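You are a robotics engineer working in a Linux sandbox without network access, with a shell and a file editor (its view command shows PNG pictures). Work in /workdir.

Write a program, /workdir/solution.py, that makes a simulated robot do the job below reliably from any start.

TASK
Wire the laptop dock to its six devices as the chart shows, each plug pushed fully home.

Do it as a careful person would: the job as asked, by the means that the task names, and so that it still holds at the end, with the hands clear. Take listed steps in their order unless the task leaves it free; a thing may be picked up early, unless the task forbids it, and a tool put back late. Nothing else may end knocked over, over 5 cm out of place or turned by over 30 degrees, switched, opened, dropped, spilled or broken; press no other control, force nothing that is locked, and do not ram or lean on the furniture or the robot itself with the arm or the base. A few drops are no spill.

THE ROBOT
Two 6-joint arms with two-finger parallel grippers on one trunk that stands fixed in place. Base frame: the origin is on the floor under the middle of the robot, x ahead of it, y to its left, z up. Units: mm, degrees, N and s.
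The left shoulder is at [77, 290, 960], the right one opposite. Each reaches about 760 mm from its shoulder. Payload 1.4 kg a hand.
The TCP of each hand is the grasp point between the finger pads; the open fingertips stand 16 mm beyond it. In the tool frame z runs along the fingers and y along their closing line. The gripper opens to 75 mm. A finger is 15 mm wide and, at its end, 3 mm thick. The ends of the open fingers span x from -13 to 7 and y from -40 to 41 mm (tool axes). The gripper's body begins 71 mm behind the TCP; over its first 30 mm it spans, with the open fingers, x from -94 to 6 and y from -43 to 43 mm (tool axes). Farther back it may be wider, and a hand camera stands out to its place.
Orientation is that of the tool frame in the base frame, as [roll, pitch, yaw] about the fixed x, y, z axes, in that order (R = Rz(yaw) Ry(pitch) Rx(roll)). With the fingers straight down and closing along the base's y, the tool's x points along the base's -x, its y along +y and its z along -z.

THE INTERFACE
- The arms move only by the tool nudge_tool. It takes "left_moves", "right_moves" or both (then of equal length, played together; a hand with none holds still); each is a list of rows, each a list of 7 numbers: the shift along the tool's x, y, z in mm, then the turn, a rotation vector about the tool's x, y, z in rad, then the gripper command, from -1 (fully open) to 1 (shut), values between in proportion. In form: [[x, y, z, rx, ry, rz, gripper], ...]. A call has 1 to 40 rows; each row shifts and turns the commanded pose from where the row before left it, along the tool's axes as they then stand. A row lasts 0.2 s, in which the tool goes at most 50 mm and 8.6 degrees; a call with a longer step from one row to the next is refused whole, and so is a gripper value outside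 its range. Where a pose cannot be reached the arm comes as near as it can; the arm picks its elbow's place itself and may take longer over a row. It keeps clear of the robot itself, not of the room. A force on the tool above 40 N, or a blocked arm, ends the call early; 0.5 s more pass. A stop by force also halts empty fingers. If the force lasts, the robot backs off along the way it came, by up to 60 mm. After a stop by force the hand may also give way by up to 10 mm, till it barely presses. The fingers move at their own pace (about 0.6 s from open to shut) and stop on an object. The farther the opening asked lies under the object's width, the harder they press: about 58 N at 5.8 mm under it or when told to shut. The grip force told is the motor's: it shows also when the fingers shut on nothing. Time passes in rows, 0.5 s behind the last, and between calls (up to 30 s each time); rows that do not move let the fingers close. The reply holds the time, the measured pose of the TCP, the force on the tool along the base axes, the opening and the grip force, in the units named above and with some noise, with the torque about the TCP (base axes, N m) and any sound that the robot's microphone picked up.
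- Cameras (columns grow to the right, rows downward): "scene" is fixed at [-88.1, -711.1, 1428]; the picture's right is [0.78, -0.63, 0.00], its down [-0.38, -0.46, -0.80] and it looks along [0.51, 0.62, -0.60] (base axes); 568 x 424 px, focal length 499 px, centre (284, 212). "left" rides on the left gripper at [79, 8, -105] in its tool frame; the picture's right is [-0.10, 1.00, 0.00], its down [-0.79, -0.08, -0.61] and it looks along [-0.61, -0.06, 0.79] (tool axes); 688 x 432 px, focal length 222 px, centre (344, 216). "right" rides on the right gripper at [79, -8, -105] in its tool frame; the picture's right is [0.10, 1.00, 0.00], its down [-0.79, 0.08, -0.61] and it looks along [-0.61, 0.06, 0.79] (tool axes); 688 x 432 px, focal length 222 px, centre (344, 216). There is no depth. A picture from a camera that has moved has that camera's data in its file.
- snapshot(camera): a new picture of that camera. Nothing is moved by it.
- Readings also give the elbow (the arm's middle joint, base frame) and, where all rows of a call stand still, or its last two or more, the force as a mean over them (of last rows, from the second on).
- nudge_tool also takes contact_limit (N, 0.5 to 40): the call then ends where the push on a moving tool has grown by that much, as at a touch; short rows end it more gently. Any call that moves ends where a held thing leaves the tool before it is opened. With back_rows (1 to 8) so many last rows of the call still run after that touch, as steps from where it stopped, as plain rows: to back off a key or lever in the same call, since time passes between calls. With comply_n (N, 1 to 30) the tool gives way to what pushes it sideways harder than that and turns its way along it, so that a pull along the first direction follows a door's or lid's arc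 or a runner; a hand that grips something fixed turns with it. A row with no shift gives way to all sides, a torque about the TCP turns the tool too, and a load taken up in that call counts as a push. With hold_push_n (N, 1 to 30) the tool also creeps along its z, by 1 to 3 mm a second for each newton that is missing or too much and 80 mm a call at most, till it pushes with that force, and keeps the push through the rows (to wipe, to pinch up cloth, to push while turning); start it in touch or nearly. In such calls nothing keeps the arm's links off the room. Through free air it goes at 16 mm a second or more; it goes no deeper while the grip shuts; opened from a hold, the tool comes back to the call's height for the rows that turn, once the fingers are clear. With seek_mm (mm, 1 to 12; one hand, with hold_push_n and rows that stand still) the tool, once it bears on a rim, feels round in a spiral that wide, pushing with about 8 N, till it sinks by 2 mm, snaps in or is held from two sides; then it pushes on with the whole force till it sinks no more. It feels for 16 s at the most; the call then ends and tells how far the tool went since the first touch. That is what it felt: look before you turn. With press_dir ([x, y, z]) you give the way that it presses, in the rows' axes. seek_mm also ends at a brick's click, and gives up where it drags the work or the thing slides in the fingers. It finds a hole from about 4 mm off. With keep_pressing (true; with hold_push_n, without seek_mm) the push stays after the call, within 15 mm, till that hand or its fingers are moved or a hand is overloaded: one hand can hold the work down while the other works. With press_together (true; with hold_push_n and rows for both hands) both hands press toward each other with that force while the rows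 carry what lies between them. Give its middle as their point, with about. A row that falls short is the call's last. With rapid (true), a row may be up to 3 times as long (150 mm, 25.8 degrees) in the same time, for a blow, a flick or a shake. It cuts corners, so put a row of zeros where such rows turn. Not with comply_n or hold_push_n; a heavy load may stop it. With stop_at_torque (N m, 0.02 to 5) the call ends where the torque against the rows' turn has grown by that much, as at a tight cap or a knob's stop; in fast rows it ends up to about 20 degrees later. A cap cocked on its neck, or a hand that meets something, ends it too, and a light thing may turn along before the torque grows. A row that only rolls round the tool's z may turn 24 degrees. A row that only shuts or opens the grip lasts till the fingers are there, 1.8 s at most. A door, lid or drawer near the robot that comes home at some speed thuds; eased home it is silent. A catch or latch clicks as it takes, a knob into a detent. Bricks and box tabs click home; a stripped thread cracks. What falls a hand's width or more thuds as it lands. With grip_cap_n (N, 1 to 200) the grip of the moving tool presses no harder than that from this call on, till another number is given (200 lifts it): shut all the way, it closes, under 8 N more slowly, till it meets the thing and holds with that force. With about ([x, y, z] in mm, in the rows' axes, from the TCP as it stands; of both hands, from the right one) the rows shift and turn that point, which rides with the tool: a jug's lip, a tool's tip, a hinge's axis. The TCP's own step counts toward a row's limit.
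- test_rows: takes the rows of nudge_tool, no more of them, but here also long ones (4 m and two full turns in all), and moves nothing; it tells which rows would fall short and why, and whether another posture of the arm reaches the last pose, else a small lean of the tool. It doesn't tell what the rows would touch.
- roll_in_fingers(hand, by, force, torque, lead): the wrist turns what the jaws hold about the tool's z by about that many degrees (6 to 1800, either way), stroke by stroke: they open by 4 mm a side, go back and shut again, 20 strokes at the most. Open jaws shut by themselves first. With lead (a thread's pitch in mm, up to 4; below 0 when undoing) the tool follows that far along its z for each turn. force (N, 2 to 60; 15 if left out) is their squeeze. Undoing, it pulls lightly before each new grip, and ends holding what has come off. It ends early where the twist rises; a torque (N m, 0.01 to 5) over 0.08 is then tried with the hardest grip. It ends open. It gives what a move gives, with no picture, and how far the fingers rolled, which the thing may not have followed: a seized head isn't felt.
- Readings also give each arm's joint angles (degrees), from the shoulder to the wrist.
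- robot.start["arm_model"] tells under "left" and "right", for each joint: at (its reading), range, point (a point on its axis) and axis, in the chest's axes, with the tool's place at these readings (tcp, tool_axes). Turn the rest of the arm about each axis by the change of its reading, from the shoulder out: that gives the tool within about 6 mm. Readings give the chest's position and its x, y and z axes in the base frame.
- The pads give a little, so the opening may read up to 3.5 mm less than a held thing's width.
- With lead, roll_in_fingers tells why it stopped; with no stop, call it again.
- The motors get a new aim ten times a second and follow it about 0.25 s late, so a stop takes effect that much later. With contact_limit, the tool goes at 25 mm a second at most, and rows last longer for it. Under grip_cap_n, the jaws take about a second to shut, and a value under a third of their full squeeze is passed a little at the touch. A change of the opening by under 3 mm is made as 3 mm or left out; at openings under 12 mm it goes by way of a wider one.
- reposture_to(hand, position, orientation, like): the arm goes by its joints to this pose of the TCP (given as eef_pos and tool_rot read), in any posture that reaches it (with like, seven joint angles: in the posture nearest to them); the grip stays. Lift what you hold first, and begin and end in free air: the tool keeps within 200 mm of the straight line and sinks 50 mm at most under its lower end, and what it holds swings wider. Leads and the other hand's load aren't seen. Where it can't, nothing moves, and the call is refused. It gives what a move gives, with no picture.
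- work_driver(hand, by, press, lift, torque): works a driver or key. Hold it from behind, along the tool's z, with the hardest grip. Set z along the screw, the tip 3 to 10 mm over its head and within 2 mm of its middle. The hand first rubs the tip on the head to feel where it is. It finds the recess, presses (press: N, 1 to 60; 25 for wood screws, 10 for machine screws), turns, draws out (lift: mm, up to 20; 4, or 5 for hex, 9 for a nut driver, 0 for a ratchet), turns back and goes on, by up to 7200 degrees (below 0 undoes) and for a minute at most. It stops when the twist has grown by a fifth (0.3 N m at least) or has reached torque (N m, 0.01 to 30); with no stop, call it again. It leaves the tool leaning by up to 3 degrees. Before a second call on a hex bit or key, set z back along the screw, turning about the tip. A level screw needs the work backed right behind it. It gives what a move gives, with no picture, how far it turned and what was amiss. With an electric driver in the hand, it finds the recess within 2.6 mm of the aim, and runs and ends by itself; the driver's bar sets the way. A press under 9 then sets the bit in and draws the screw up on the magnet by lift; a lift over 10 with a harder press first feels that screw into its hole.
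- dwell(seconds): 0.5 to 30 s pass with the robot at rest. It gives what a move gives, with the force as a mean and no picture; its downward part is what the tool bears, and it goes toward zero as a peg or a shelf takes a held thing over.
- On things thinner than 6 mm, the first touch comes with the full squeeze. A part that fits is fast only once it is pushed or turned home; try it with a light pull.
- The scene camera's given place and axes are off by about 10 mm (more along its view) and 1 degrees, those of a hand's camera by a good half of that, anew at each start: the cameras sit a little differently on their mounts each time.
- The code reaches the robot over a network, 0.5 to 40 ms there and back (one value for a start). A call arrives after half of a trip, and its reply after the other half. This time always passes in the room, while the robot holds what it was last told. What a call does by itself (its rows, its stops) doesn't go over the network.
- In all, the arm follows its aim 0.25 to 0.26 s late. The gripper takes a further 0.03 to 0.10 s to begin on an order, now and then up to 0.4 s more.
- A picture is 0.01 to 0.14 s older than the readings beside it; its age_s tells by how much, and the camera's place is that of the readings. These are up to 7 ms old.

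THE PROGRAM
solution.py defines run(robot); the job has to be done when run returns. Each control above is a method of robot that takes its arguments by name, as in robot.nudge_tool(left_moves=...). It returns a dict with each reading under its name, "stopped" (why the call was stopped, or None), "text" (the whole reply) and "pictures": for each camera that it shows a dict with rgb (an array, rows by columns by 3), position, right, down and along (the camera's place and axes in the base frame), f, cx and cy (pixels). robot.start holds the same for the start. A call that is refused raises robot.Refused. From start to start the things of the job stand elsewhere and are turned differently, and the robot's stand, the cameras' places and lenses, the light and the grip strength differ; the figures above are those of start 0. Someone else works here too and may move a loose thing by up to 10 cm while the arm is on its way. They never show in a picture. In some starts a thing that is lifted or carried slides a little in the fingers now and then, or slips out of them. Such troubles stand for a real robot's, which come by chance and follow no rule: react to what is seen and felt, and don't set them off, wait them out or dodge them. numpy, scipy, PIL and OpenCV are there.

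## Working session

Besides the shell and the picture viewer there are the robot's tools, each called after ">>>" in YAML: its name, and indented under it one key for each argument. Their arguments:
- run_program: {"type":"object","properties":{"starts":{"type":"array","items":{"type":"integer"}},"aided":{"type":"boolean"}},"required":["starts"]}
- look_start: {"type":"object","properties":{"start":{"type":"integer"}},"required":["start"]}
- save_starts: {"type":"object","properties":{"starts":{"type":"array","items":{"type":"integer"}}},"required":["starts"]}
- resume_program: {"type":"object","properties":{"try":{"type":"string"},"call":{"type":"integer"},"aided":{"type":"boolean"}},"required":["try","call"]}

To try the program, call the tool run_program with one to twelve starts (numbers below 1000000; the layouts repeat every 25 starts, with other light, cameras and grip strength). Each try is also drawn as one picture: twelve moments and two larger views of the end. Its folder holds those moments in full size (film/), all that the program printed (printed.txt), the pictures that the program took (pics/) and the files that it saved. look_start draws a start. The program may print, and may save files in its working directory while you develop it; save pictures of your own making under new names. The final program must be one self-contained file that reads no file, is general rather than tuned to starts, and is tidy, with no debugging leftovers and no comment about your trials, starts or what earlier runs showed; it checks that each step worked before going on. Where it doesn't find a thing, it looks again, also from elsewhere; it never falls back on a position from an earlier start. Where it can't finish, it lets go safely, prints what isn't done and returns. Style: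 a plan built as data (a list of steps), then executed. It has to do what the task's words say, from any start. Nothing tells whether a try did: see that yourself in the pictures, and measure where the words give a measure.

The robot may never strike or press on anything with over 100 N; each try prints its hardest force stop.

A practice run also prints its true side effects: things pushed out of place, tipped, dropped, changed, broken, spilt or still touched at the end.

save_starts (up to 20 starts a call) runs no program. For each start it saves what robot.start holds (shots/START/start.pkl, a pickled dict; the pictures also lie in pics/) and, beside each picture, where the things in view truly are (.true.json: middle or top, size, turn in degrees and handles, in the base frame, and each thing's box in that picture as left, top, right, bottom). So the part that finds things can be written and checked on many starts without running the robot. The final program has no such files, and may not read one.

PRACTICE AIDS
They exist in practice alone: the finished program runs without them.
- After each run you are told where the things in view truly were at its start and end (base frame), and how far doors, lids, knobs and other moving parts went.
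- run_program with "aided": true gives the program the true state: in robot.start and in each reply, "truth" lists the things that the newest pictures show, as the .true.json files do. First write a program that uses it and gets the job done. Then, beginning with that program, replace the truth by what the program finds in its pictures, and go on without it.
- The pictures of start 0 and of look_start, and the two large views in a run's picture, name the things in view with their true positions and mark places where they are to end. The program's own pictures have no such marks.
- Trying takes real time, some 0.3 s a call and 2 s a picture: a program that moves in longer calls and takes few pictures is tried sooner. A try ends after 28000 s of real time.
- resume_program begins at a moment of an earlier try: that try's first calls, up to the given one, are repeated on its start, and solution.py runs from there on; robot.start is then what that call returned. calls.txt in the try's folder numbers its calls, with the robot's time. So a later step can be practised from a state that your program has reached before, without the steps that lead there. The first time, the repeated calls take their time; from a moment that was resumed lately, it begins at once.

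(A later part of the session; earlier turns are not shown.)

```bash
cd /workdir && sed -n 325,365p solution.py; echo ......; sed -n 600,1020p solution.py
```

```text
        flat = pixels.reshape(-1, pixels.shape[-2], 2).astype(np.float32)
        values = cv2.remap(self.image if image is None else image, flat[..., 0], flat[..., 1], cv2.INTER_LINEAR,
                           borderMode=cv2.BORDER_REPLICATE)
        return values.reshape(*pixels.shape[:-1], -1)

    def project(self, T, edges):
        """The edges' pixels, their directions there and the normals that point away from their tone."""
        at = self.pixels(carry(T, edges.points))
        along = self.pixels(carry(T, edges.points + 0.2 * edges.tangents)) - at
        along /= norm(along, axis=1)[:, None] + 1e-9
        return at, along, along[:, ::-1] * (-1, 1)

    def measure(self, T, edges, reach):
        """For each edge point: its normal, where along it the picture has that edge, and how clearly."""
        at, along, normal = self.project(T, edges)
        steps = np.arange(-reach - 1, reach + 1.01, 0.5)
        across = at[:, None] + normal[:, None] * steps[:, None]
        profile = sum(self.sample(across + k * along[:, None]) for k in (-1, 0, 1)) / 3
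        slope, steps = ((profile[:, :-2] - profile[:, 2:]) * edges.tones[:, None]).sum(2), steps[1:-1]
        inner = slope[:, 1:-1]
        peaks = (inner >= slope[:, 2:]) & (inner > slope[:, :-2]) & (inner > 0)
        scores = peaks * np.sqrt(abs(inner)) * np.exp(-(steps[1:-1] / reach) ** 2)
        rows, best = np.arange(len(at)), scores.argmax(1) + 1
        a, b, c = (slope[rows, best + k] for k in (-1, 0, 1))
        found = scores.max(1) > 0
        offset = found * (steps[best] + 0.25 * (a - c) / np.minimum(a - 2 * b + c, -1e-6))
        return normal, (normal * at).sum(1) + offset, found * np.clip((b - 2) / 8, 0, 1)

    def fit(self, T, edges, cov, start=np.zeros(6), reaches=(3, 2, 1.5)):
        """The twist that lays edges, given in the frame T (in the camera's), on those of the picture."""
        v, info = np.array(start, float), inv(cov)
        for reach in reaches:
            normal, target, clear = self.measure(T @ twist(v), edges, reach)
            for _ in range(4):
                trials = v + 0.01 * np.eye(7, 6, -1)
                misses = (self.pixels(carry_many(T, trials, edges.points)) * normal).sum(2) - target
                miss, slopes = misses[0], (misses[1:] - misses[0]) / 0.01
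                weighted = slopes * (2 * clear * edges.weights / (1 + (miss / (0.3 * reach)) ** 2) ** 2)
                cov = inv(weighted @ slopes.T + info)
                v -= cov @ (weighted @ miss + info @ v)
        hits = edges.weights * (clear > 0.2) * (abs(miss) < 0.8)
......
    def loose_ends(self):
        return [self.starting_at(end) for end, tied in zip(self.ends, self.tied) if not tied]

    @property
    def head(self):
        """The first plug's place and direction."""
        return self.course[..., 0], np.exp(1j * np.angle(self.course[..., 0] - self.course[..., 3]))

    @property
    def socket(self):
        return 1j * socket_y(self.colour, self.ends[0])

    def gaps(self, points):
        """How far the points lie from the lead; where it hangs in the air it needs more room."""
        length, width, _ = LEADS[self.colour].body
        along, course = LINK * np.arange(-1, LINKS + 2), self.course
        first, last = (np.interp(along, (length, length + LINK), (width / 2, 2.3))
                       + tied * np.interp(along, (HANGING - 30, HANGING + 30), (10, 0)) for tied in self.tied)
        noses = 2 * course[..., [0, -1]] - course[..., [1, -2]]
        spine = np.concatenate([noses[..., :1], course, noses[..., 1:]], -1)
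        return (abs(points[..., None] - spine[..., None, :]) - np.maximum(first, last[::-1])).min(-1)

    def crowds(self, colour, front, ahead, doubt=4):
        """From 0 to 1, how much the lead is in the way of fingers that take such a plug here."""
        length, width, _ = LEADS[colour].body
        axis = front[..., None] + ahead[..., None] * (LEADS[colour].nose, 0, -8, -16, -length, -length - 8)
        room = (self.gaps(axis) - (0, width / 2 - 3, width / 2, width / 2, width / 2, width / 2 - 2)).min(-1)
        return np.clip(0.5 + (5 - room) / (2 * doubt), 0, 1)

    def hindered_by(self, other):
        """How much another lead is in the way of taking the first plug to its socket: it lies on it or by it, or it
        would be caught in the bight behind it."""
        crossed = (other.gaps(self.course[..., 4:17]) < 4) & (self.under[4:17] | other.foreseen)
        barred = other.gaps(np.linspace(self.course[..., 0], self.socket - 45, 30, axis=-1)).min(-1) < 4
        crowded = other.crowds(self.colour, *self.head, 18 if self.foreseen or other.foreseen else 4)
        return np.maximum(crowded, 0.8 * (crossed.any(-1) & barred))

    def drags(self, other):
        """Whether the last plug would be drawn through under another lead, and might take it along."""
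        passed = abs(self.course - self.socket) > CABLE
        return ((other.gaps(self.course) < 4) & (self.under | other.foreseen) & passed).any(-1)

    def hinders(self, others):
        return sum(end.hindered_by(self) for other in others for end in other.loose_ends())

    def led(self, held, tracks):
        """The lead after its joints numbered held were led along each of the tracks (track, moment, joint).
        It is taken for a wavy, springy chain that rubs on the table."""
        count, fixed = LINKS + 1, slice(LINKS + 1 - 4 * self.tied[1], None)
        drag, moves = np.ones(count), np.zeros((len(tracks), count), complex)
        drag[held] = drag[fixed] = 1e4
        kinks = np.diff(np.eye(LINKS), axis=0)
        springs = np.pad(BENDING * kinks.T * np.r_[[30] * 3, np.ones(count - 8), [30] * 3] @ kinks, (2, 0))
        waves = np.r_[0, np.cumsum(np.clip(kinks @ np.unwrap(np.angle(np.diff(self.course))), -WAVES, WAVES))]
        courses = np.tile(self.course, (len(tracks), 1))
        for places in tracks.transpose(1, 0, 2):
            links = np.diff(courses)
            moves[:, held], moves[:, fixed] = places - courses[:, held], (self.course - courses)[:, fixed]
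            slopes = np.dstack([np.broadcast_to((1, 1j), (*courses.shape, 2)), 1j * np.tri(count, LINKS, -1) * links[:, None]])
            weighted = slopes.conj().transpose(0, 2, 1) * drag
            pull = (weighted @ moves[..., None]).real - springs[:, 2:] @ (np.unwrap(np.angle(links)) - waves)[..., None]
            step = np.linalg.solve((weighted @ slopes).real + springs, pull)[..., 0]
            courses = np.cumsum(np.c_[courses[:, 0] + step[:, :2] @ (1, 1j), links * np.exp(1j * step[:, 2:])], axis=1)
        return self._replace(course=courses, foreseen=True)

    def plugged(self, others, allowed=lambda stop: True):
        """The lead after its first plug was carried home, and the stop (x, y, heading) on the way. On a long way that
        is the one which lays the cable least in the way of other plugs."""
        front, ahead = self.head
        start, y = np.array([front.real, front.imag, np.angle(ahead, deg=True)]), self.socket.imag
        stops = [0.35 * start + 0.65 * np.array([-65, y, 0])]
        if (y - front.imag) * ahead.imag > 100:
            stops += filter(allowed, (np.r_[x, stops[0][1:]] for x in (-110, -135, -160, -185)))
        routes = np.array([[start, stop, (-65, y, 0), (0, y, 0)] for stop in stops])
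        counts = (abs(np.diff(routes, axis=1)).max((0, 2)) / 15).astype(int) + 1
        poses = np.hstack([np.linspace(routes[:, i], routes[:, i + 1], n + 1, axis=1)[:, 1:] for i, n in enumerate(counts)])
        tracks = (poses[..., :2] @ (1, 1j))[..., None] - turn(poses[..., 2:]) * abs(self.course[[0, 3]] - front)
        after = self.led([0, 3], tracks)._replace(tied=(True, self.tied[1]))
        costs = after.hinders(others) + 0.03 * np.arange(len(stops))
        best = np.argmin(costs + sum(end.hindered_by(other) for end in after.loose_ends() for other in others))
        return after._replace(course=after.course[best]), stops[best]


def best_order(steps, wires, delays):
    """The steps in the order in which the leads are least in each other's way, the given order breaking ties.
    delays: how much each step should be put off."""
    @cache
    def foreseen(colour, done):
        if not done:
            return wires[colour]
        return foreseen(colour, done[:-1]).starting_at(done[-1]).plugged([w for c, w in wires.items() if c != colour])[0]

    @cache
    def cost(step, done, colour, its_done):
        wire = foreseen(step.colour, done).starting_at(step.end)
        if colour != step.colour:
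            return wire.hindered_by(foreseen(colour, its_done)) + 0.5 * wire.drags(foreseen(colour, its_done))
        front, ahead = wire.head
        doubling_back = 0 if wire.tied[1] else ((front - wire.socket) / ahead).real
        return (max(0, doubling_back - 120) / 120) ** 2

    @cache
    def best_from(state):
        done, options = dict(state), []
        left = [step for step in steps if step.end not in done[step.colour]]
        for step in left:
            own = done[step.colour]
            later, order = best_from(tuple({**done, step.colour: own + (step.end,)}.items()))
            now = sum(cost(step, own, *other) for other in state) + len(left) * (delays[step] + 0.002 * steps.index(step))
            options.append((now + later, [step] + order))
        return min(options, default=(0, []))

    return best_from(tuple((colour, ()) for colour in wires))[1]
# ---------------------------------------------------------------------------------------------- the arms

JOINTS = [0, 1, 3, 4, 5, 6]
FRICTION = np.array([0.25, 0.8, 0.6, 0.4, 0.45, 0.3])  # how far each joint trails its aim
SHAKE = FRICTION * (1, 1, -1, 1, 1, 1)
STIFFNESS = np.array([80, 80, 80, 10, 10, 10.0])  # N m a radian
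MOST_BIAS = np.array([0.8, 0.8, 0.8, 2.5, 2.5, 2.5])  # how far a cable's pull may bend each joint
FULL_OPENING, SAFE_HEIGHT = 75.0, 110.0
TRUNK = (885, 910), (165, 110)  # heights in the base frame, and how far ahead the hand has to keep there
HAND_CORNERS = hand_points(0)[ConvexHull(hand_points(0)).vertices]
SHOULDER, UPPER_ARM, FOREARM, ELBOW_KINK, WRIST_LINK = (20.0, 40.9), 264.0, 252.2, 13.8, 73.9
WRIST = np.array([-44.0, 0, -166.4, 1])  # in the tool's frame
# The spread of an arm's errors: joint zeros, place of the base, seat of the camera, sag of three joints.
ERROR_SPREAD = spread(1, 1, 1.5, 3.5, 2.5, 2.5, 15, 15, 15, 1, 1, 1, 0.4, 0.4, 0.4, 0.6, 0.4, 0.4)
BOARD_GUESS, BOARD_SPREAD = (540, -40, 740), (60, 80, 5)  # x, y and heading of a board within the arms' reach


class Stuck(Exception):
    """A step didn't work."""


class Arm:
    """An arm and its camera. It learns how far it lies off its readings from each picture that shows the board."""

    def __init__(self, robot, side):
        self.robot, self.side, self.sign = robot, side, 1 if side == "left" else -1
        model = robot.start["arm_model"][side]
        chest = pose(np.array(robot.start["chest axes"]).T, robot.start["chest position"])
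        self.rest, self.limits = np.array(model["at"])[JOINTS], np.array(model["range"])[JOINTS]
        self.limits = self.limits + (3.0, -3.0)
        self.limits[2, 0] = ELBOW_KINK + 3
        self.pivots = carry(chest, model["point"])[JOINTS]
        self.axes = np.array(model["axis"])[JOINTS] @ chest[:3, :3].T
        self.axes /= norm(self.axes, axis=1)[:, None]
        self.rest_tool = chest @ pose(Rotation.from_matrix(np.array(model["tool_axes"]).T).as_matrix(), model["tcp"])
        self.to_board, self.errors, self.doubt = inv(pose(at=BOARD_GUESS)), np.zeros(18), ERROR_SPREAD.copy()
        self.local, self.local_q = np.zeros(6), self.rest
        self.sounds = []
        self.read(robot.start)
        self.aim, self.bias, self.grip, self.grip_cap = self.q.copy(), np.zeros(6), -1.0, 200
        picture = robot.start["pictures"][side]
        axes = Rotation.from_matrix(np.array([picture[k] for k in ("right", "down", "along")]).T).as_matrix()
        self.mount = inv(self.forward(self.q)[0]) @ pose(axes, picture["position"])

    # -- kinematics

    def forward(self, q):
        """The tool in the robot's base frame and its Jacobian, per degree."""
        T, pivots, axes = pose(), np.empty((6, 3)), np.empty((6, 3))
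        for i, angle in enumerate(np.radians(q - self.rest)):
            pivots[i], axes[i] = carry(T, self.pivots[i]), T[:3, :3] @ self.axes[i]
            turn = cv2.Rodrigues(self.axes[i] * angle)[0]
            T = T @ pose(turn, self.pivots[i] - turn @ self.pivots[i])
        T = T @ self.rest_tool
        return T, np.vstack([np.radians(np.cross(axes, T[:3, 3] - pivots).T), axes.T])

    def model(self, q, errors):
        """The tool in the board's frame for these readings, and its Jacobian in that frame."""
        T, J = self.forward(q)
        lever = (J[2] - np.radians(120) * np.cross(J[3:].T, T[:3, 2])[:, 2]) / np.radians(400)
        T, J = self.forward(q + errors[:6] + lever * np.r_[0, errors[15:], 0, 0])
        turn = self.to_board[:3, :3]
        return self.to_board @ shifted(T, errors[6:9]) @ twist(errors[9:15]), np.vstack([turn @ J[:3], turn @ J[3:]])

    def placing(self, q):
        """As the model, but near the posture of the last picture with what that picture showed besides."""
        T, J = self.model(q, self.errors)
        return T @ twist(self.local * np.clip(2 - abs(q - self.local_q).max() / 10, 0, 1)), J

    def solve(self, goal, q):
        """The readings that bring the tool to the goal, or as near as the joints allow, its place before its turn."""
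        weights = np.diag([3.0, 3, 3, 1, 1, 1])
        for _ in range(25):
            T, J = self.placing(q)
            miss = np.r_[goal[:3, 3] - T[:3, 3], untwist(goal @ inv(T))[3:]]
            step = lsq_linear(np.vstack([weights @ J, 0.05 * np.eye(6)]), np.r_[weights @ miss, np.zeros(6)],
                              self.limits.T - q, method="bvls").x
            q = q + step / max(1, abs(step).max() / 15)
            if abs(step).max() < 0.01:
                break
        return q

    def as_read(self, goals):
        """Roughly how the arm would read these poses of its tool."""
        from_shoulder = shifted(inv(self.to_board), -self.pivots[0] - self.errors[6:9])
        return placed(self.pivots[0], self.sign * self.errors[0]) @ from_shoulder @ goals

    def posture(self, goals):
        """The rough readings for one goal or many, with the elbow up; beyond its reach the arm is straight."""
        T = self.as_read(goals)
        wrist = (T @ WRIST)[..., :3] - self.pivots[0]
        bearing = np.arctan2(wrist[..., 1], wrist[..., 0])
        cos, sin = np.cos(bearing)[..., None], np.sin(bearing)[..., None]
        outward, across = cos * T[..., 0, :3] + sin * T[..., 1, :3], cos * T[..., 1, :3] - sin * T[..., 0, :3]
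        pitch = np.arctan2(outward[..., 2], T[..., 2, 2]) % (2 * np.pi)
        out = norm(wrist[..., :2], axis=-1) - SHOULDER[0] - WRIST_LINK * np.sin(pitch)
        up = wrist[..., 2] - SHOULDER[1] - WRIST_LINK * np.cos(pitch)
        elbow = np.arccos(np.clip((out ** 2 + up ** 2 - UPPER_ARM ** 2 - FOREARM ** 2) / (2 * UPPER_ARM * FOREARM), -1, 1))
        shoulder = np.arctan2(out, up) - np.arctan2(FOREARM * np.sin(elbow), UPPER_ARM + FOREARM * np.cos(elbow))
        angles = [-self.sign * bearing, shoulder, elbow, pitch - shoulder - elbow, self.sign * np.arcsin(across[..., 2]),
                  self.sign * np.arctan2(-across[..., 0], across[..., 1])]
        return np.degrees(np.stack(angles, -1)) + (0, 0, ELBOW_KINK, -ELBOW_KINK, 90, 0) - np.r_[0, self.errors[1:6]]

    def reaches(self, goals, elbow=38):
        """Whether the tool gets to each goal with the elbow bent this much, and clear of the trunk and the other arm."""
        q, T = self.posture(goals), self.as_read(goals)
        x, z = (T[..., axis, :3] @ HAND_CORNERS.T + T[..., axis, 3:] for axis in (0, 2))
        return (((q > self.limits[:, 0] + 6) & (q < self.limits[:, 1] - 6)).all(-1) & (q[..., 2] > elbow)
                & (x > np.interp(z, *TRUNK)).all(-1) & (self.sign * (T @ WRIST)[..., 1] > -200))

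    def clearance(self, tool, opening, seated):
        """The room round the hand and round the wrist's motor, which stands out ahead of the arm."""
        wrist = (tool @ WRIST)[:3]
        ahead = np.cross(tool[:3, 2], np.cross((0, 0, 1), wrist - carry(self.to_board, self.pivots[0])))
        motor = wrist + np.outer((0, 40, 75), ahead / norm(ahead))
        return min(room_round(carry(tool, hand_points(opening)), seated), room_round(motor, seated) - 44)

    @property
    def tool(self):
        return self.placing(self.q)[0]

    def read(self, reply):
        rough = np.array(reply[self.side + "_joint angles"])[JOINTS]
        turn = Rotation.from_euler("xyz", reply[self.side + "_tool_rot"], degrees=True).as_matrix()
        T, J = self.forward(rough)
        miss = np.r_[reply[self.side + "_eef_pos"] - T[:3, 3], untwist(pose(turn) @ inv(T))[3:]]
        weighted = J.T / np.array([0.1, 0.1, 0.1, 0.05, 0.05, 0.05]) ** 2
        self.q = rough + np.linalg.solve(weighted @ J + np.eye(6) / 0.06 ** 2, weighted @ miss)
        self.opening = reply[self.side + "_gripper_width"]
        self.reply = reply
        self.listen(reply)

    def listen(self, reply):
        self.sounds += [line for line in reply["text"].splitlines() if line.startswith("heard")]

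    def heard(self, sound):
        """Whether this sound came since it was last asked for."""
        before, self.sounds = self.sounds, [line for line in self.sounds if sound not in line]
        return before != self.sounds

    # -- motion

    def set_opening(self, opening):
        self.grip = float(np.clip(1 - 2 * opening / FULL_OPENING, -1, 1))

    def take_stock(self):
        """Makes the pose that the arm has its aim. Rows only add to the aim, so it has to be known exactly."""
        read = {key: [float(v) for v in self.reply["%s_%s" % (self.side, key)]] for key in ("eef_pos", "tool_rot", "joint angles")}
        self.aim = self.q.copy()
        with suppress(self.robot.Refused):
            self.read(self.robot.reposture_to(hand=self.side, position=read["eef_pos"], orientation=read["tool_rot"],
                                              like=read["joint angles"]))

    def rows(self, before, aim, rapid):
        """The rows from one joint aim to the next, each with the aim that it ends at."""
        step = untwist(inv(self.forward(before)[0]) @ self.forward(aim)[0])
        if max(norm(step[:3]) / 49, norm(step[3:]) / 8.4) < (3 if rapid else 1):
            return [([*map(float, step[:3]), *map(float, np.radians(step[3:])), self.grip], aim)]
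        return self.rows(before, (before + aim) / 2, rapid) + self.rows((before + aim) / 2, aim, rapid)

    def play(self, aims, rapid=False):
        """Runs through joint aims, one a row. Returns why it stopped early, or None."""
        steps = [step for pair in zip([self.aim] + aims, aims) for step in self.rows(*pair, rapid)]
        for first in range(0, len(steps), 40):
            rows, aims = zip(*steps[first:first + 40])
            try:
                self.read(self.robot.nudge_tool(**{self.side + "_moves": list(rows)}, rapid=rapid, grip_cap_n=self.grip_cap))
            except self.robot.Refused as refusal:
                return str(refusal)
            short = "out of reach" in self.reply["text"] and "the %s arm doesn't get there" % self.side
            self.aim, stopped = aims[-1], self.reply["stopped"] or short
            if stopped:
                self.read(self.robot.dwell(seconds=0.8))
                self.take_stock()
                return stopped
        return None

    def route(self, goals, speed):
        """Joint readings along straight lines through the goals."""
        route, here = [self.q], self.tool
        for goal in goals:
            headings = np.array([heading_of(T @ hand((0, 0, 0))) for T in (here, goal)])
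            start, end = (placed((0, 0, 0), -h) @ pose(T[:3, :3]) for h, T in zip(headings, (here, goal)))
            shift, swing, nod = goal[:3, 3] - here[:3, 3], headings[1] - headings[0], untwist(inv(start) @ end)
            count = int(max(norm(shift) / speed, np.hypot(swing, norm(nod)) / 7)) + 1
            for part in np.arange(1, count + 1) / count:
                between = placed(here[:3, 3] + part * shift, headings[0] + part * swing) @ start @ twist(part * nod)
                route.append(self.solve(between, route[-1]))
            here = goal
        return route[1:]

    def move(self, *goals, speed=30, shake=False, settle=False):
        """Moves through the goals and returns how far each joint then trails. A slight shake, on the way or dying
        away at the end, frees the joints of friction."""
        route = self.route(goals, speed)
        ahead = FRICTION * np.clip(np.diff([self.q] + route, axis=0) / 0.3, -1, 1)
        offsets = [0.3 * a + SHAKE * (-1) ** i for i, a in enumerate(ahead)] if shake else list(0.7 * ahead)
        if settle:
            offsets[-1:] = [SHAKE * size * (-1) ** i for i, size in enumerate(np.linspace(1.9, 0.7, 7))]
        if shake or settle:
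            offsets.append(0)
        route += route[-1:] * (len(offsets) - len(route))
        stopped = self.play([q + self.bias + offset for q, offset in zip(route, offsets)])
        if stopped:
            raise Stuck(stopped)
        return route[-1] - self.q

    def hover(self, goal, speed=15, within=2.5):
        """Comes to rest this near the goal, in free air."""
        for _ in range(3):
            miss = self.move(goal, speed=speed, settle=True)
            self.bias = np.clip(self.bias + miss - 0.6 * np.clip(miss, -0.3, 0.3), -MOST_BIAS, MOST_BIAS)
            if norm(self.tool[:3, 3] - goal[:3, 3]) < within:
                break

    def rise(self):
        """Lifts the hand off the table; where something is above it, it draws away from the board first."""
        self.bias = np.zeros(6)
        for back in (0, 30, 60):
            if self.tool[2, 3] < 60:
                with suppress(Stuck):
                    self.move(*(shifted(self.tool, (-back, 0, up)) for up in (0, 75 - self.tool[2, 3])), speed=20)

    def travel(self, goal, opening=None):
        """Goes to the goal at a safe height."""
        self.rise()
        self.take_stock()
        if opening is not None:
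            self.set_opening(opening)
        over = [shifted(T, (min(0, -90 - T[0, 3]) if T[2, 3] < 90 else 0, 0, max(0, SAFE_HEIGHT - T[2, 3])))
                for T in (self.tool, goal)]
        self.move(*over, goal, speed=42)

    def press(self, q, way, at, forces, shake=False):
        """Aims so far beyond these readings that the tool pushes this way at a point with the forces, one a row."""
        T, J = self.placing(q)
        bend = np.degrees((np.degrees(J[:3]).T @ way + J[3:].T @ np.cross(at - T[:3, 3], way)) / 1000 / STIFFNESS)
        aims = [q + self.bias + force * bend + shake * (-1) ** i * SHAKE for i, force in enumerate(forces)]
        self.play(aims, rapid=max(forces) > 15)

    def open_to(self, opening, force=200):
        self.set_opening(opening)
        self.grip_cap = force
        self.play([self.aim])

    # -- sight

    def snapshot(self):
        reply = self.robot.snapshot(camera=self.side)
        self.listen(reply)
        view = View(reply["pictures"][self.side], self.mount, self.opening)
        view.camera = self.tool @ self.mount
        return view

    def calibrate(self, view):
        """Finds how the camera sits on the hand from the outline of the open fingers."""
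        to_camera, edges = inv(self.mount), finger_edges(view.opening)
        cov = spread(6, 4, 6, 0.4, 0.4, 0.4)
        start, _ = view.search_outline(to_camera, edges, cov, tries=600, rounds=12)
        fit = view.fit(to_camera, edges, cov, start, (4, 3, 2, 1.5))
        if fit.share < 0.6:
            return False
        self.mount = inv(to_camera @ twist(fit.twist))
        return True

    def locate(self, view, least=0.62):
        """Finds the camera's pose from the board in its picture, and learns the arm's errors from that."""
        camera = self.model(self.q, self.errors)[0] @ self.mount
        slopes = np.array([untwist(inv(self.model(self.q, self.errors + 0.01 * unit)[0] @ self.mount) @ camera)
                           for unit in np.eye(18)]).T / 0.01
        to_camera, start, best = inv(camera), untwist(inv(view.camera) @ camera), (-1,)
        lost = np.trace(slopes[:3] @ self.doubt @ slopes[:3].T) > 30 ** 2
        for attempt, slack in enumerate([0] * 7 if lost else (0, 0, 0.1, 0.1)):  # what was learnt may be wrong
            doubt = self.doubt + slack * ERROR_SPREAD
            cov = slopes @ doubt @ slopes.T + spread(0.8, 0.8, 0.8, 0.25, 0.25, 0.25)
            if attempt:
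                start, _ = view.search_board(to_camera, 2 * cov + spread(2, 2, 2, 0.6, 0.6, 0.6), 3 if lost else 1.5,
                                             tries=600 if lost else 200, rounds=22 if lost else 10, seed=attempt)
            fit = view.fit_board(to_camera, cov, start, (6, 4, 3, 2, 1.5)[attempt == 0:])
            merit = fit.count * fit.share * (1 - 1.5 * slack) - 0.5 * fit.twist @ inv(cov) @ fit.twist
            best = max(best, (max(merit, 0), fit, doubt, cov), key=lambda option: option[0])
            if fit.share > 0.8 or not (lost or fit.count):
                break
        merit, fit, doubt, cov = best
        if fit.share < least or merit < 18:
            return False
        view.camera, view.located = camera @ inv(twist(fit.twist)), True
        gain = doubt @ slopes.T @ inv(cov)
        self.errors = self.errors + gain @ fit.twist
        self.doubt = doubt - gain @ (cov - fit.cov) @ gain.T + 2e-4 * ERROR_SPREAD
        self.local = untwist(inv(self.model(self.q, self.errors)[0]) @ view.camera @ inv(self.mount))
        self.local_q = self.q
        return True

    def look(self):
        view = self.snapshot()
        self.locate(view)
        return view

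    def forget(self):
        self.errors, self.doubt, self.local = np.zeros(18), ERROR_SPREAD.copy(), np.zeros(6)

    def find_board(self, view):
        """Finds the board anywhere before the robot and makes it the arm's frame."""
        self.forget()
        self.doubt[[6, 7, 0], [6, 7, 0]] += np.square(BOARD_SPREAD)
        if not self.locate(view, least=0.8):
            return False
```

```bash
cd /workdir && sed -n 1020,1340p solution.py
```

```text
            return False
        seen, read = view.camera @ inv(self.mount), self.forward(self.q)[0]
        self.to_board = placed((0, 0, -BOARD_GUESS[2]), wrap(heading_of(seen) - heading_of(read)))
        self.to_board[:2, 3] = (seen[:3, 3] - carry(self.to_board, read[:3, 3]))[:2]
        self.forget()
        self.doubt[[6, 7, 0], [6, 7, 0]] *= 3
        return self.locate(view, least=0.8)


# ---------------------------------------------------------------------------------------------- the job

MOST_TRIES = 20  # at one step, counting the moves that only free or turn its plug
SURVEYS = (((-120, 130), (-120, 390)), ((-60, 40), (-120, 230), (-60, 330), (-120, 470)))  # to each side
CLEAR = 0.65  # the score of a plug that is clearly seen
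PUSH, PUSHES = np.array([1, 0, -0.05]), (22, 29, 33, 36, 36)  # the way of a push, and its forces in N
SPOTS = grid(np.arange(-4, 4.1, 0.25), np.arange(-5, 5.1, 0.25))  # where a hole may be, from where it seems to be


class Way(namedtuple("Way", "arm grip")):
    """A way to hold a plug: the arm, and its tool in the plug's frame."""

    def serves(self, plugs, elbow=38):
        """Whether the arm can take each of these plugs so, and lift it."""
        return np.all([self.arm.reaches(shifted(plugs @ self.grip, (0, 0, up)), elbow) for up in (0, 55)], axis=0)


def ends_of(colour):
    """A lead's two sockets, the left one first."""
    return sorted(("dock", LEADS[colour].device), key=lambda end: -socket_y(colour, end))


def middle_of(plug, colour):
    return carry(plug, (-LEADS[colour].body[0] / 2, 0, 0))


def flat(plug, colour):
    return placed((*plug[:2, 3], LEADS[colour].body[2] / 2), heading_of(plug))


def grips_on(colour):
    """The tool in a plug's frame: steep with its camera behind the plug, steep with it ahead, and slanting."""
    length, _, height = LEADS[colour].body
    return [hand((x, 0, -height / 2), heading, tilt)
            for x, heading, tilt in ((-length / 2 - 6.5, 0, 5), (6.5 - length / 2, 180, 5), (2 - length, 0, 30))]


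class OnEdge(Stuck):
    """A plug lies on its side, so it wouldn't fit its socket."""


class Job:
    def __init__(self, robot):
        self.robot, self.arms = robot, [Arm(robot, side) for side in ("left", "right")]
        self.home, self.ajar, self.snagged, self.on_edge = set(), set(), set(), set()
        self.table, self.wires, self.loose, self.load = None, {}, {}, None
        self.tries, self.troubles, self.missed_spots = Counter(), {}, []

    # -- getting to know the scene

    def get_bearings(self, arm):
        start = View(self.robot.start["pictures"][arm.side], arm.mount, arm.opening)
        arm.take_stock()
        if not arm.calibrate(start):
            arm.move(shifted(arm.tool, (0, 40 * arm.sign, 0)) @ placed((0, 0, 0), pitch=-20))
            if not arm.calibrate(arm.snapshot()):
                raise Stuck("the %s camera doesn't show the fingers" % arm.side)
        arm.set_opening(7)
        for x, y, z, tilt in ((380, 140, 890, 30), (390, 200, 920, 20), (360, 140, 950, 25), (400, 260, 880, 35)):
            arm.move(arm.to_board @ hand((x, y * arm.sign, z), 0, tilt), speed=42)
            if arm.find_board(arm.snapshot()):
                break
        else:
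            raise Stuck("the board with the dock wasn't found")
        y = np.clip(carry(arm.to_board, (400, 260 * arm.sign, 0))[1], -280, 280)
        for heading in (45 * arm.sign, -45 * arm.sign):
            arm.move(hand((-100, y, 85), heading, 25), speed=42)
            arm.look()
        self.park(arm)

    def park(self, arm):
        x, y, _ = carry(arm.to_board, (290, 400 * arm.sign, 0))
        goal = hand((x, min(y, 480), 220), 0, 20)
        if norm(arm.tool[:3, 3] - goal[:3, 3]) > 30:
            arm.travel(goal)

    def take_turn(self, arm):
        for other in self.arms:
            if other is not arm:
                self.park(other)

    def look(self, arm, *wanted):
        """A picture in which the plugs in the sockets don't count, but for those of the wanted steps."""
        view = arm.snapshot()
        for colour, end in (self.home | self.ajar).difference(wanted):
            length, width, height = LEADS[colour].body
            view.hide(inv(view.camera) @ socket_pose(colour, end), prism(-length - 12, 0, section(width + 3, height + 3)))
        arm.locate(view)
        return view

    def look_down(self, arm, x, y):
        """A list with a picture of the table about here, or empty if the arm doesn't get there."""
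        poses = (hand((np.clip(x - back, -150, -70), y + more * arm.sign, z), 0, tilt)
                 for more in (0, 50, -50, 100, -100)
                 for back, tilt, z in ((30, 5, 130), (65, 5, 130), (65, 15, 145), (100, 25, 170)))
        goal = next((T for T in poses if arm.reaches(T)), None)
        if goal is None:
            return []
        self.take_turn(arm)
        arm.travel(goal, opening=7)
        return [self.look(arm)]

    def survey(self, places):
        """Pictures of the table from over these places on each side."""
        arms = sorted(self.arms, key=lambda arm: arm.tool[2, 3])
        return [view for arm in arms for x, y in places for view in self.look_down(arm, x, y * arm.sign)]

    def map_leads(self, views):
        """Finds how the leads lie, and pairs each loose plug with a socket: left with left."""
        seated = self.home | self.ajar
        self.table, self.loose = TableMap(views, seated), {}
        for colour in LEADS:
            ends = sorted(ends_of(colour), key=lambda end: (colour, end) not in seated)
            tied = tuple((colour, end) in seated for end in ends)
            course, plugs = self.table.find_lead(colour, ends[:sum(tied)])
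            if plugs[1][0] == np.inf > plugs[0][0] or not any(tied) and course[0].imag < course[-1].imag:
                course, plugs = course[::-1], plugs[::-1]
            self.wires[colour] = Wire(colour, tuple(ends), tied, course, self.table.covered(colour, course), False)
            self.loose.update({Step(colour, end): plug for end, plug in zip(ends, plugs) if (colour, end) not in seated})

    def clearance(self, way, plug, opening):
        return way.arm.clearance(plug @ way.grip, opening, self.home | self.ajar)

    def others(self, colour):
        return [wire for wire in self.wires.values() if wire.colour != colour]

    def arms_for(self, y):
        return sorted(self.arms, key=lambda arm: -arm.sign * carry(inv(arm.to_board), (0, y, 0))[1])

    # -- choosing a hold

    def can_take(self, way, plug, colour):
        return way.serves(plug) and self.clearance(way, plug, LEADS[colour].body[1] + 8) > 2.5

    def ways_in(self, colour, end):
        """The holds in which an arm can push the plug home, the best first."""
        length, _, height = LEADS[colour].body
        socket, ways = socket_pose(colour, end), []
        for askew in (0, 6, -6, 12, -12):
            for tilt, back in ((30, -2), (21, 2)):
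                grip = hand((-length - back, 0, -height / 2), 0, tilt)
                turned = placed((4 - length, 0, 0), askew) @ pose(at=(length - 4, 0, 0)) @ grip
                ways += [Way(arm, turned) for arm in self.arms_for(socket[1, 3]) if arm.reaches(socket @ grip, elbow=40)]
        return ways

    def resting_place(self, way, plug, colour, end):
        """The best free place to lay a plug in this hold and take it to its socket from, and its cost."""
        length, _, height = LEADS[colour].body
        trials = grid(np.arange(-190, -55, 10), plug[1, 3] + np.arange(-240, 241, 12), np.arange(-120, 121, 15))
        places = np.array([placed((x, y, height / 2), heading) for x, y, heading in trials])
        fronts, aheads = trials[:, :2] @ (1, 1j), turn(trials[:, 2])
        tails, tail = fronts - (length + 40) * aheads, carry(plug, (-length - 40, 0, 0))[:2] @ (1, 1j)
        costs = (400 * sum(other.crowds(colour, fronts, aheads, 14) for other in self.others(colour))
                 + abs(wrap(trials[:, 2] - heading_of(plug))) + 0.5 * abs(tails - tail)
                 + 20 * np.maximum(0, abs(tails.real + 122) - 72))
        for other in ends_of(colour):
            if (colour, other) in self.home:
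                costs += 20 * np.maximum(0, abs(tails + 60 - 1j * socket_y(colour, other)) - 220)
        good = np.any([np.all([onward.serves(places @ placed((0, 0, 0), more), elbow=48) for more in (-20, 20)], 0)
                       for onward in self.ways_in(colour, end)[:2]], 0)
        costs += np.where(good, 0, 1000 + 5 * abs(trials[:, 2]) + 2 * abs(trials[:, 1] - socket_y(colour, end)))
        costs[~way.serves(places, elbow=42)] = np.inf
        return places[costs.argmin()], costs.min()

    def detour(self, plug, colour, end):
        """A hold on the plug and a place to lay it, from where it is better taken to its socket; or None."""
        ways = [Way(arm, grip) for grip in grips_on(colour) for arm in self.arms]
        options = [(way, *self.resting_place(way, plug, colour, end)) for way in ways if self.can_take(way, plug, colour)]
        way, place, cost = min(options, key=lambda option: option[2], default=(None, None, np.inf))
        return (way, place) if cost < np.inf else None

    # -- handling a plug

    def sight(self, arm, plug, colour, leeway):
        """The plug's pose after a close look, and whether it was seen; it is expected within the leeway."""
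        view = self.look(arm)
        fit = view.fit_plug(inv(view.camera) @ plug, colour, spread(leeway, leeway, 1, 1, 2, 1.3 * leeway))
        return (plug @ twist(fit.twist), True) if fit.share > 0.35 else (plug, False)

    def take(self, way, plug, colour, any_side=False):
        """Grips the plug and returns its pose in the tool's frame."""
        arm, (_, width, height) = way.arm, LEADS[colour].body
        askew = abs(np.sin(np.radians(heading_of(way.grip @ hand((0, 0, 0))))))
        self.take_turn(arm)
        arm.travel(shifted(plug @ way.grip, (0, 0, 50)), opening=width + 20)
        plug, seen = self.sight(arm, plug, colour, 5)
        if not seen:
            raise Stuck("the %s plug doesn't lie as it seemed to" % colour)
        for room in (13, 7, 5.5):
            opening = width + room + 14 * askew
            while opening > width + room and self.clearance(way, flat(plug, colour), opening) < 2.5:
                opening -= 1
            arm.set_opening(opening)
            arm.hover(shifted(flat(plug, colour) @ way.grip, (0, 0, height + 7)), within=room / 4)
            plug, _ = self.sight(arm, plug, colour, 2)
            tool = flat(plug, colour) @ way.grip
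            arm.move(shifted(tool, (0, 0, height + 3)), shifted(tool, (0, 0, -6)), speed=4, shake=True)
            miss = (inv(flat(plug, colour)) @ arm.tool)[:3, 3] - way.grip[:3, 3]
            if miss[2] < 3.3:
                plug, _ = self.sight(arm, plug, colour, 1.5)
                arm.open_to(0)
                if not LEADS[colour].round and 0.35 <= arm.opening - width < 2.6:
                    self.press_flat(arm)
                on_edge = not LEADS[colour].round and height - 2.5 < arm.opening < min(width - 1.6, height + 0.35)
                if on_edge and not any_side:
                    self.let_go(arm, colour)
                    raise OnEdge("the %s plug lies on its side" % colour)
                if on_edge or -3 < arm.opening - width < (2 if any_side else 0.35):
                    held = self.squared(inv(arm.tool) @ flat(plug, colour), colour)
                    self.load = arm, held
                    return held
            if miss[2] < 6.5:
                arm.open_to(width + 26)
            arm.move(shifted(arm.tool, (0, 0, 22)), speed=8)
        raise Stuck("the fingers didn't close on the %s plug alone" % colour)

    @staticmethod
    def press_flat(arm):
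        """A plug that lies a little rolled jams between the pads. A light grip that slides down it lays it flat."""
        down, q = arm.tool, arm.q
        arm.open_to(arm.opening + 6)
        arm.move(shifted(down, (0, 0, 5.5)), speed=2, shake=True)
        arm.open_to(0, force=3)
        arm.press(q, np.array([0, 0, -1]), down[:3, 3], (2, 5, 8, 11, 11, 11, 6, 2), shake=True)
        arm.open_to(0)

    @staticmethod
    def squared(held, colour):
        """The pose that the flat pads give a plug as they close."""
        side = np.array([0, np.sign(held[1, 1]), 0])
        nose = held[:3, 0] * (1, 0, 1) / norm(held[::2, 0])
        turn = np.c_[nose, side, np.cross(nose, side)]
        return pose(turn, middle_of(held, colour) * (1, 0, 1) + nose * LEADS[colour].body[0] / 2)

    def check_hold(self, arm, colour):
        if arm.opening < LEADS[colour].body[1] - 3.5:
            raise Stuck("the %s plug slipped out of the fingers" % colour)

    def let_go(self, arm, colour):
        self.load, arm.bias = None, np.zeros(6)
        arm.open_to(LEADS[colour].body[1] + 8)
        arm.move(shifted(arm.tool, (0, 0, 45)) @ pose(at=(0, 0, -10)), speed=15)

    def lift(self, arm, held, colour, height):
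        """The tool's way up with a plug; first it draws the nose from under whatever may lie on it."""
        plug = arm.tool @ held
        back = -plug[:3, 0] * (1, 1, 0) * LEADS[colour].nose
        back[0] = np.clip(back[0], min(0, -180 - plug[0, 3]), max(0, -60 - plug[0, 3]))
        return [shifted(arm.tool, back + (0, 0, up)) for up in (3, height)]

    def lay_down(self, arm, held, colour, place):
        tool = place @ inv(held)
        arm.move(shifted(tool, (0, 0, 24)), speed=15)
        arm.move(shifted(tool, (0, 0, -1)), speed=6)
        self.let_go(arm, colour)

    def turn_aside(self, plug, colour, end):
        """Lays the plug where it is better taken from. Like the moves that follow, it returns whether it found a way to."""
        detour = self.detour(plug, colour, end)
        if detour is None:
            return False
        way, place = detour
        held = self.take(way, plug, colour)
        way.arm.move(*self.lift(way.arm, held, colour, 26), speed=8)
        self.lay_down(way.arm, held, colour, place)
        return True

    def stretches(self, plug, wire):
        """The holds for pulling a lead straight from the end that is home, each with the plug's stops on the way."""
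        colour, length = wire.colour, LEADS[wire.colour].body[0]
        side = np.sign(np.diff(np.unwrap(np.angle(np.diff(wire.course)))).sum())  # to which it unbends
        lines = side * np.array([110, 106, 114, 102, 118])
        tails = wire.course[-1] - length - 12 + np.outer(turn(lines), np.arange(CABLE - 52, CABLE + 1, 13))
        crowded = sum(other.crowds(colour, tails[:, -2] + length * turn(lines), turn(lines), 8) for other in self.others(colour))
        for bend in (0, 15, 30):
            for line in np.argsort(crowded, kind="stable"):
                heading = lines[line] - side * bend
                stops = [placed((tail.real, tail.imag, 30), heading) @ pose(at=(length, 0, 0)) for tail in tails[line]]
                for way in (Way(arm, grip) for grip in grips_on(colour)[::-1] for arm in self.arms):
                    before, after = (heading_of(T @ way.grip @ hand((0, 0, 0))) for T in (plug, stops[0]))
                    if (abs(after - before - heading + heading_of(plug)) < 90
                            and all(self.can_take(way, flat(T, colour), colour) for T in (plug, stops[0], stops[-1]))):
                        yield way, stops

    def straighten(self, plug, wire):
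        """Draws a lead gently taut and lets go of its plug, which then untwists: a bend in the cable kept it on its side."""
        way, stops = next(self.stretches(plug, wire), (None, None))
        if way is None:
            return False
        arm, held = way.arm, self.take(way, plug, wire.colour, any_side=True)
        arm.move(*self.lift(arm, held, wire.colour, 30), speed=8)
        for stop in stops:
            arm.move(stop @ inv(held), speed=15, settle=True)
            if (inv(arm.tool @ held) @ stop)[0, 3] > 4.5:
                break
        self.lay_down(arm, held, wire.colour, flat(stop, wire.colour) @ pose(at=(-14, 0, 3)))
        return True

    def rake_out(self, plug, colour):
        """Draws a plug away from the board by the cable behind it."""
        if middle_of(plug, colour)[0] < -70:
            return False
        x, y, _ = carry(plug, (-LEADS[colour].body[0] - 28, 0, 0))
        for arm in sorted(self.arms, key=lambda arm: -arm.sign * y):
            for heading in (90, -90, 80, -80):
                start = hand((min(-4, x + 35), y - 6 * np.sign(heading), 0), heading, 0, -18 * np.sign(heading))
                if (all(arm.reaches(shifted(start, by)) for by in ((0, 0, 0), (0, 0, 60), (-80, 0, 0)))
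                        and arm.clearance(shifted(start, (-12, 0, 0)), 0, self.home | self.ajar) > 4):
                    self.take_turn(arm)
                    arm.travel(shifted(start, (-25, 0, 55)), opening=0)
                    self.look(arm)
                    arm.hover(shifted(start, (-4, 0, 14)))
```

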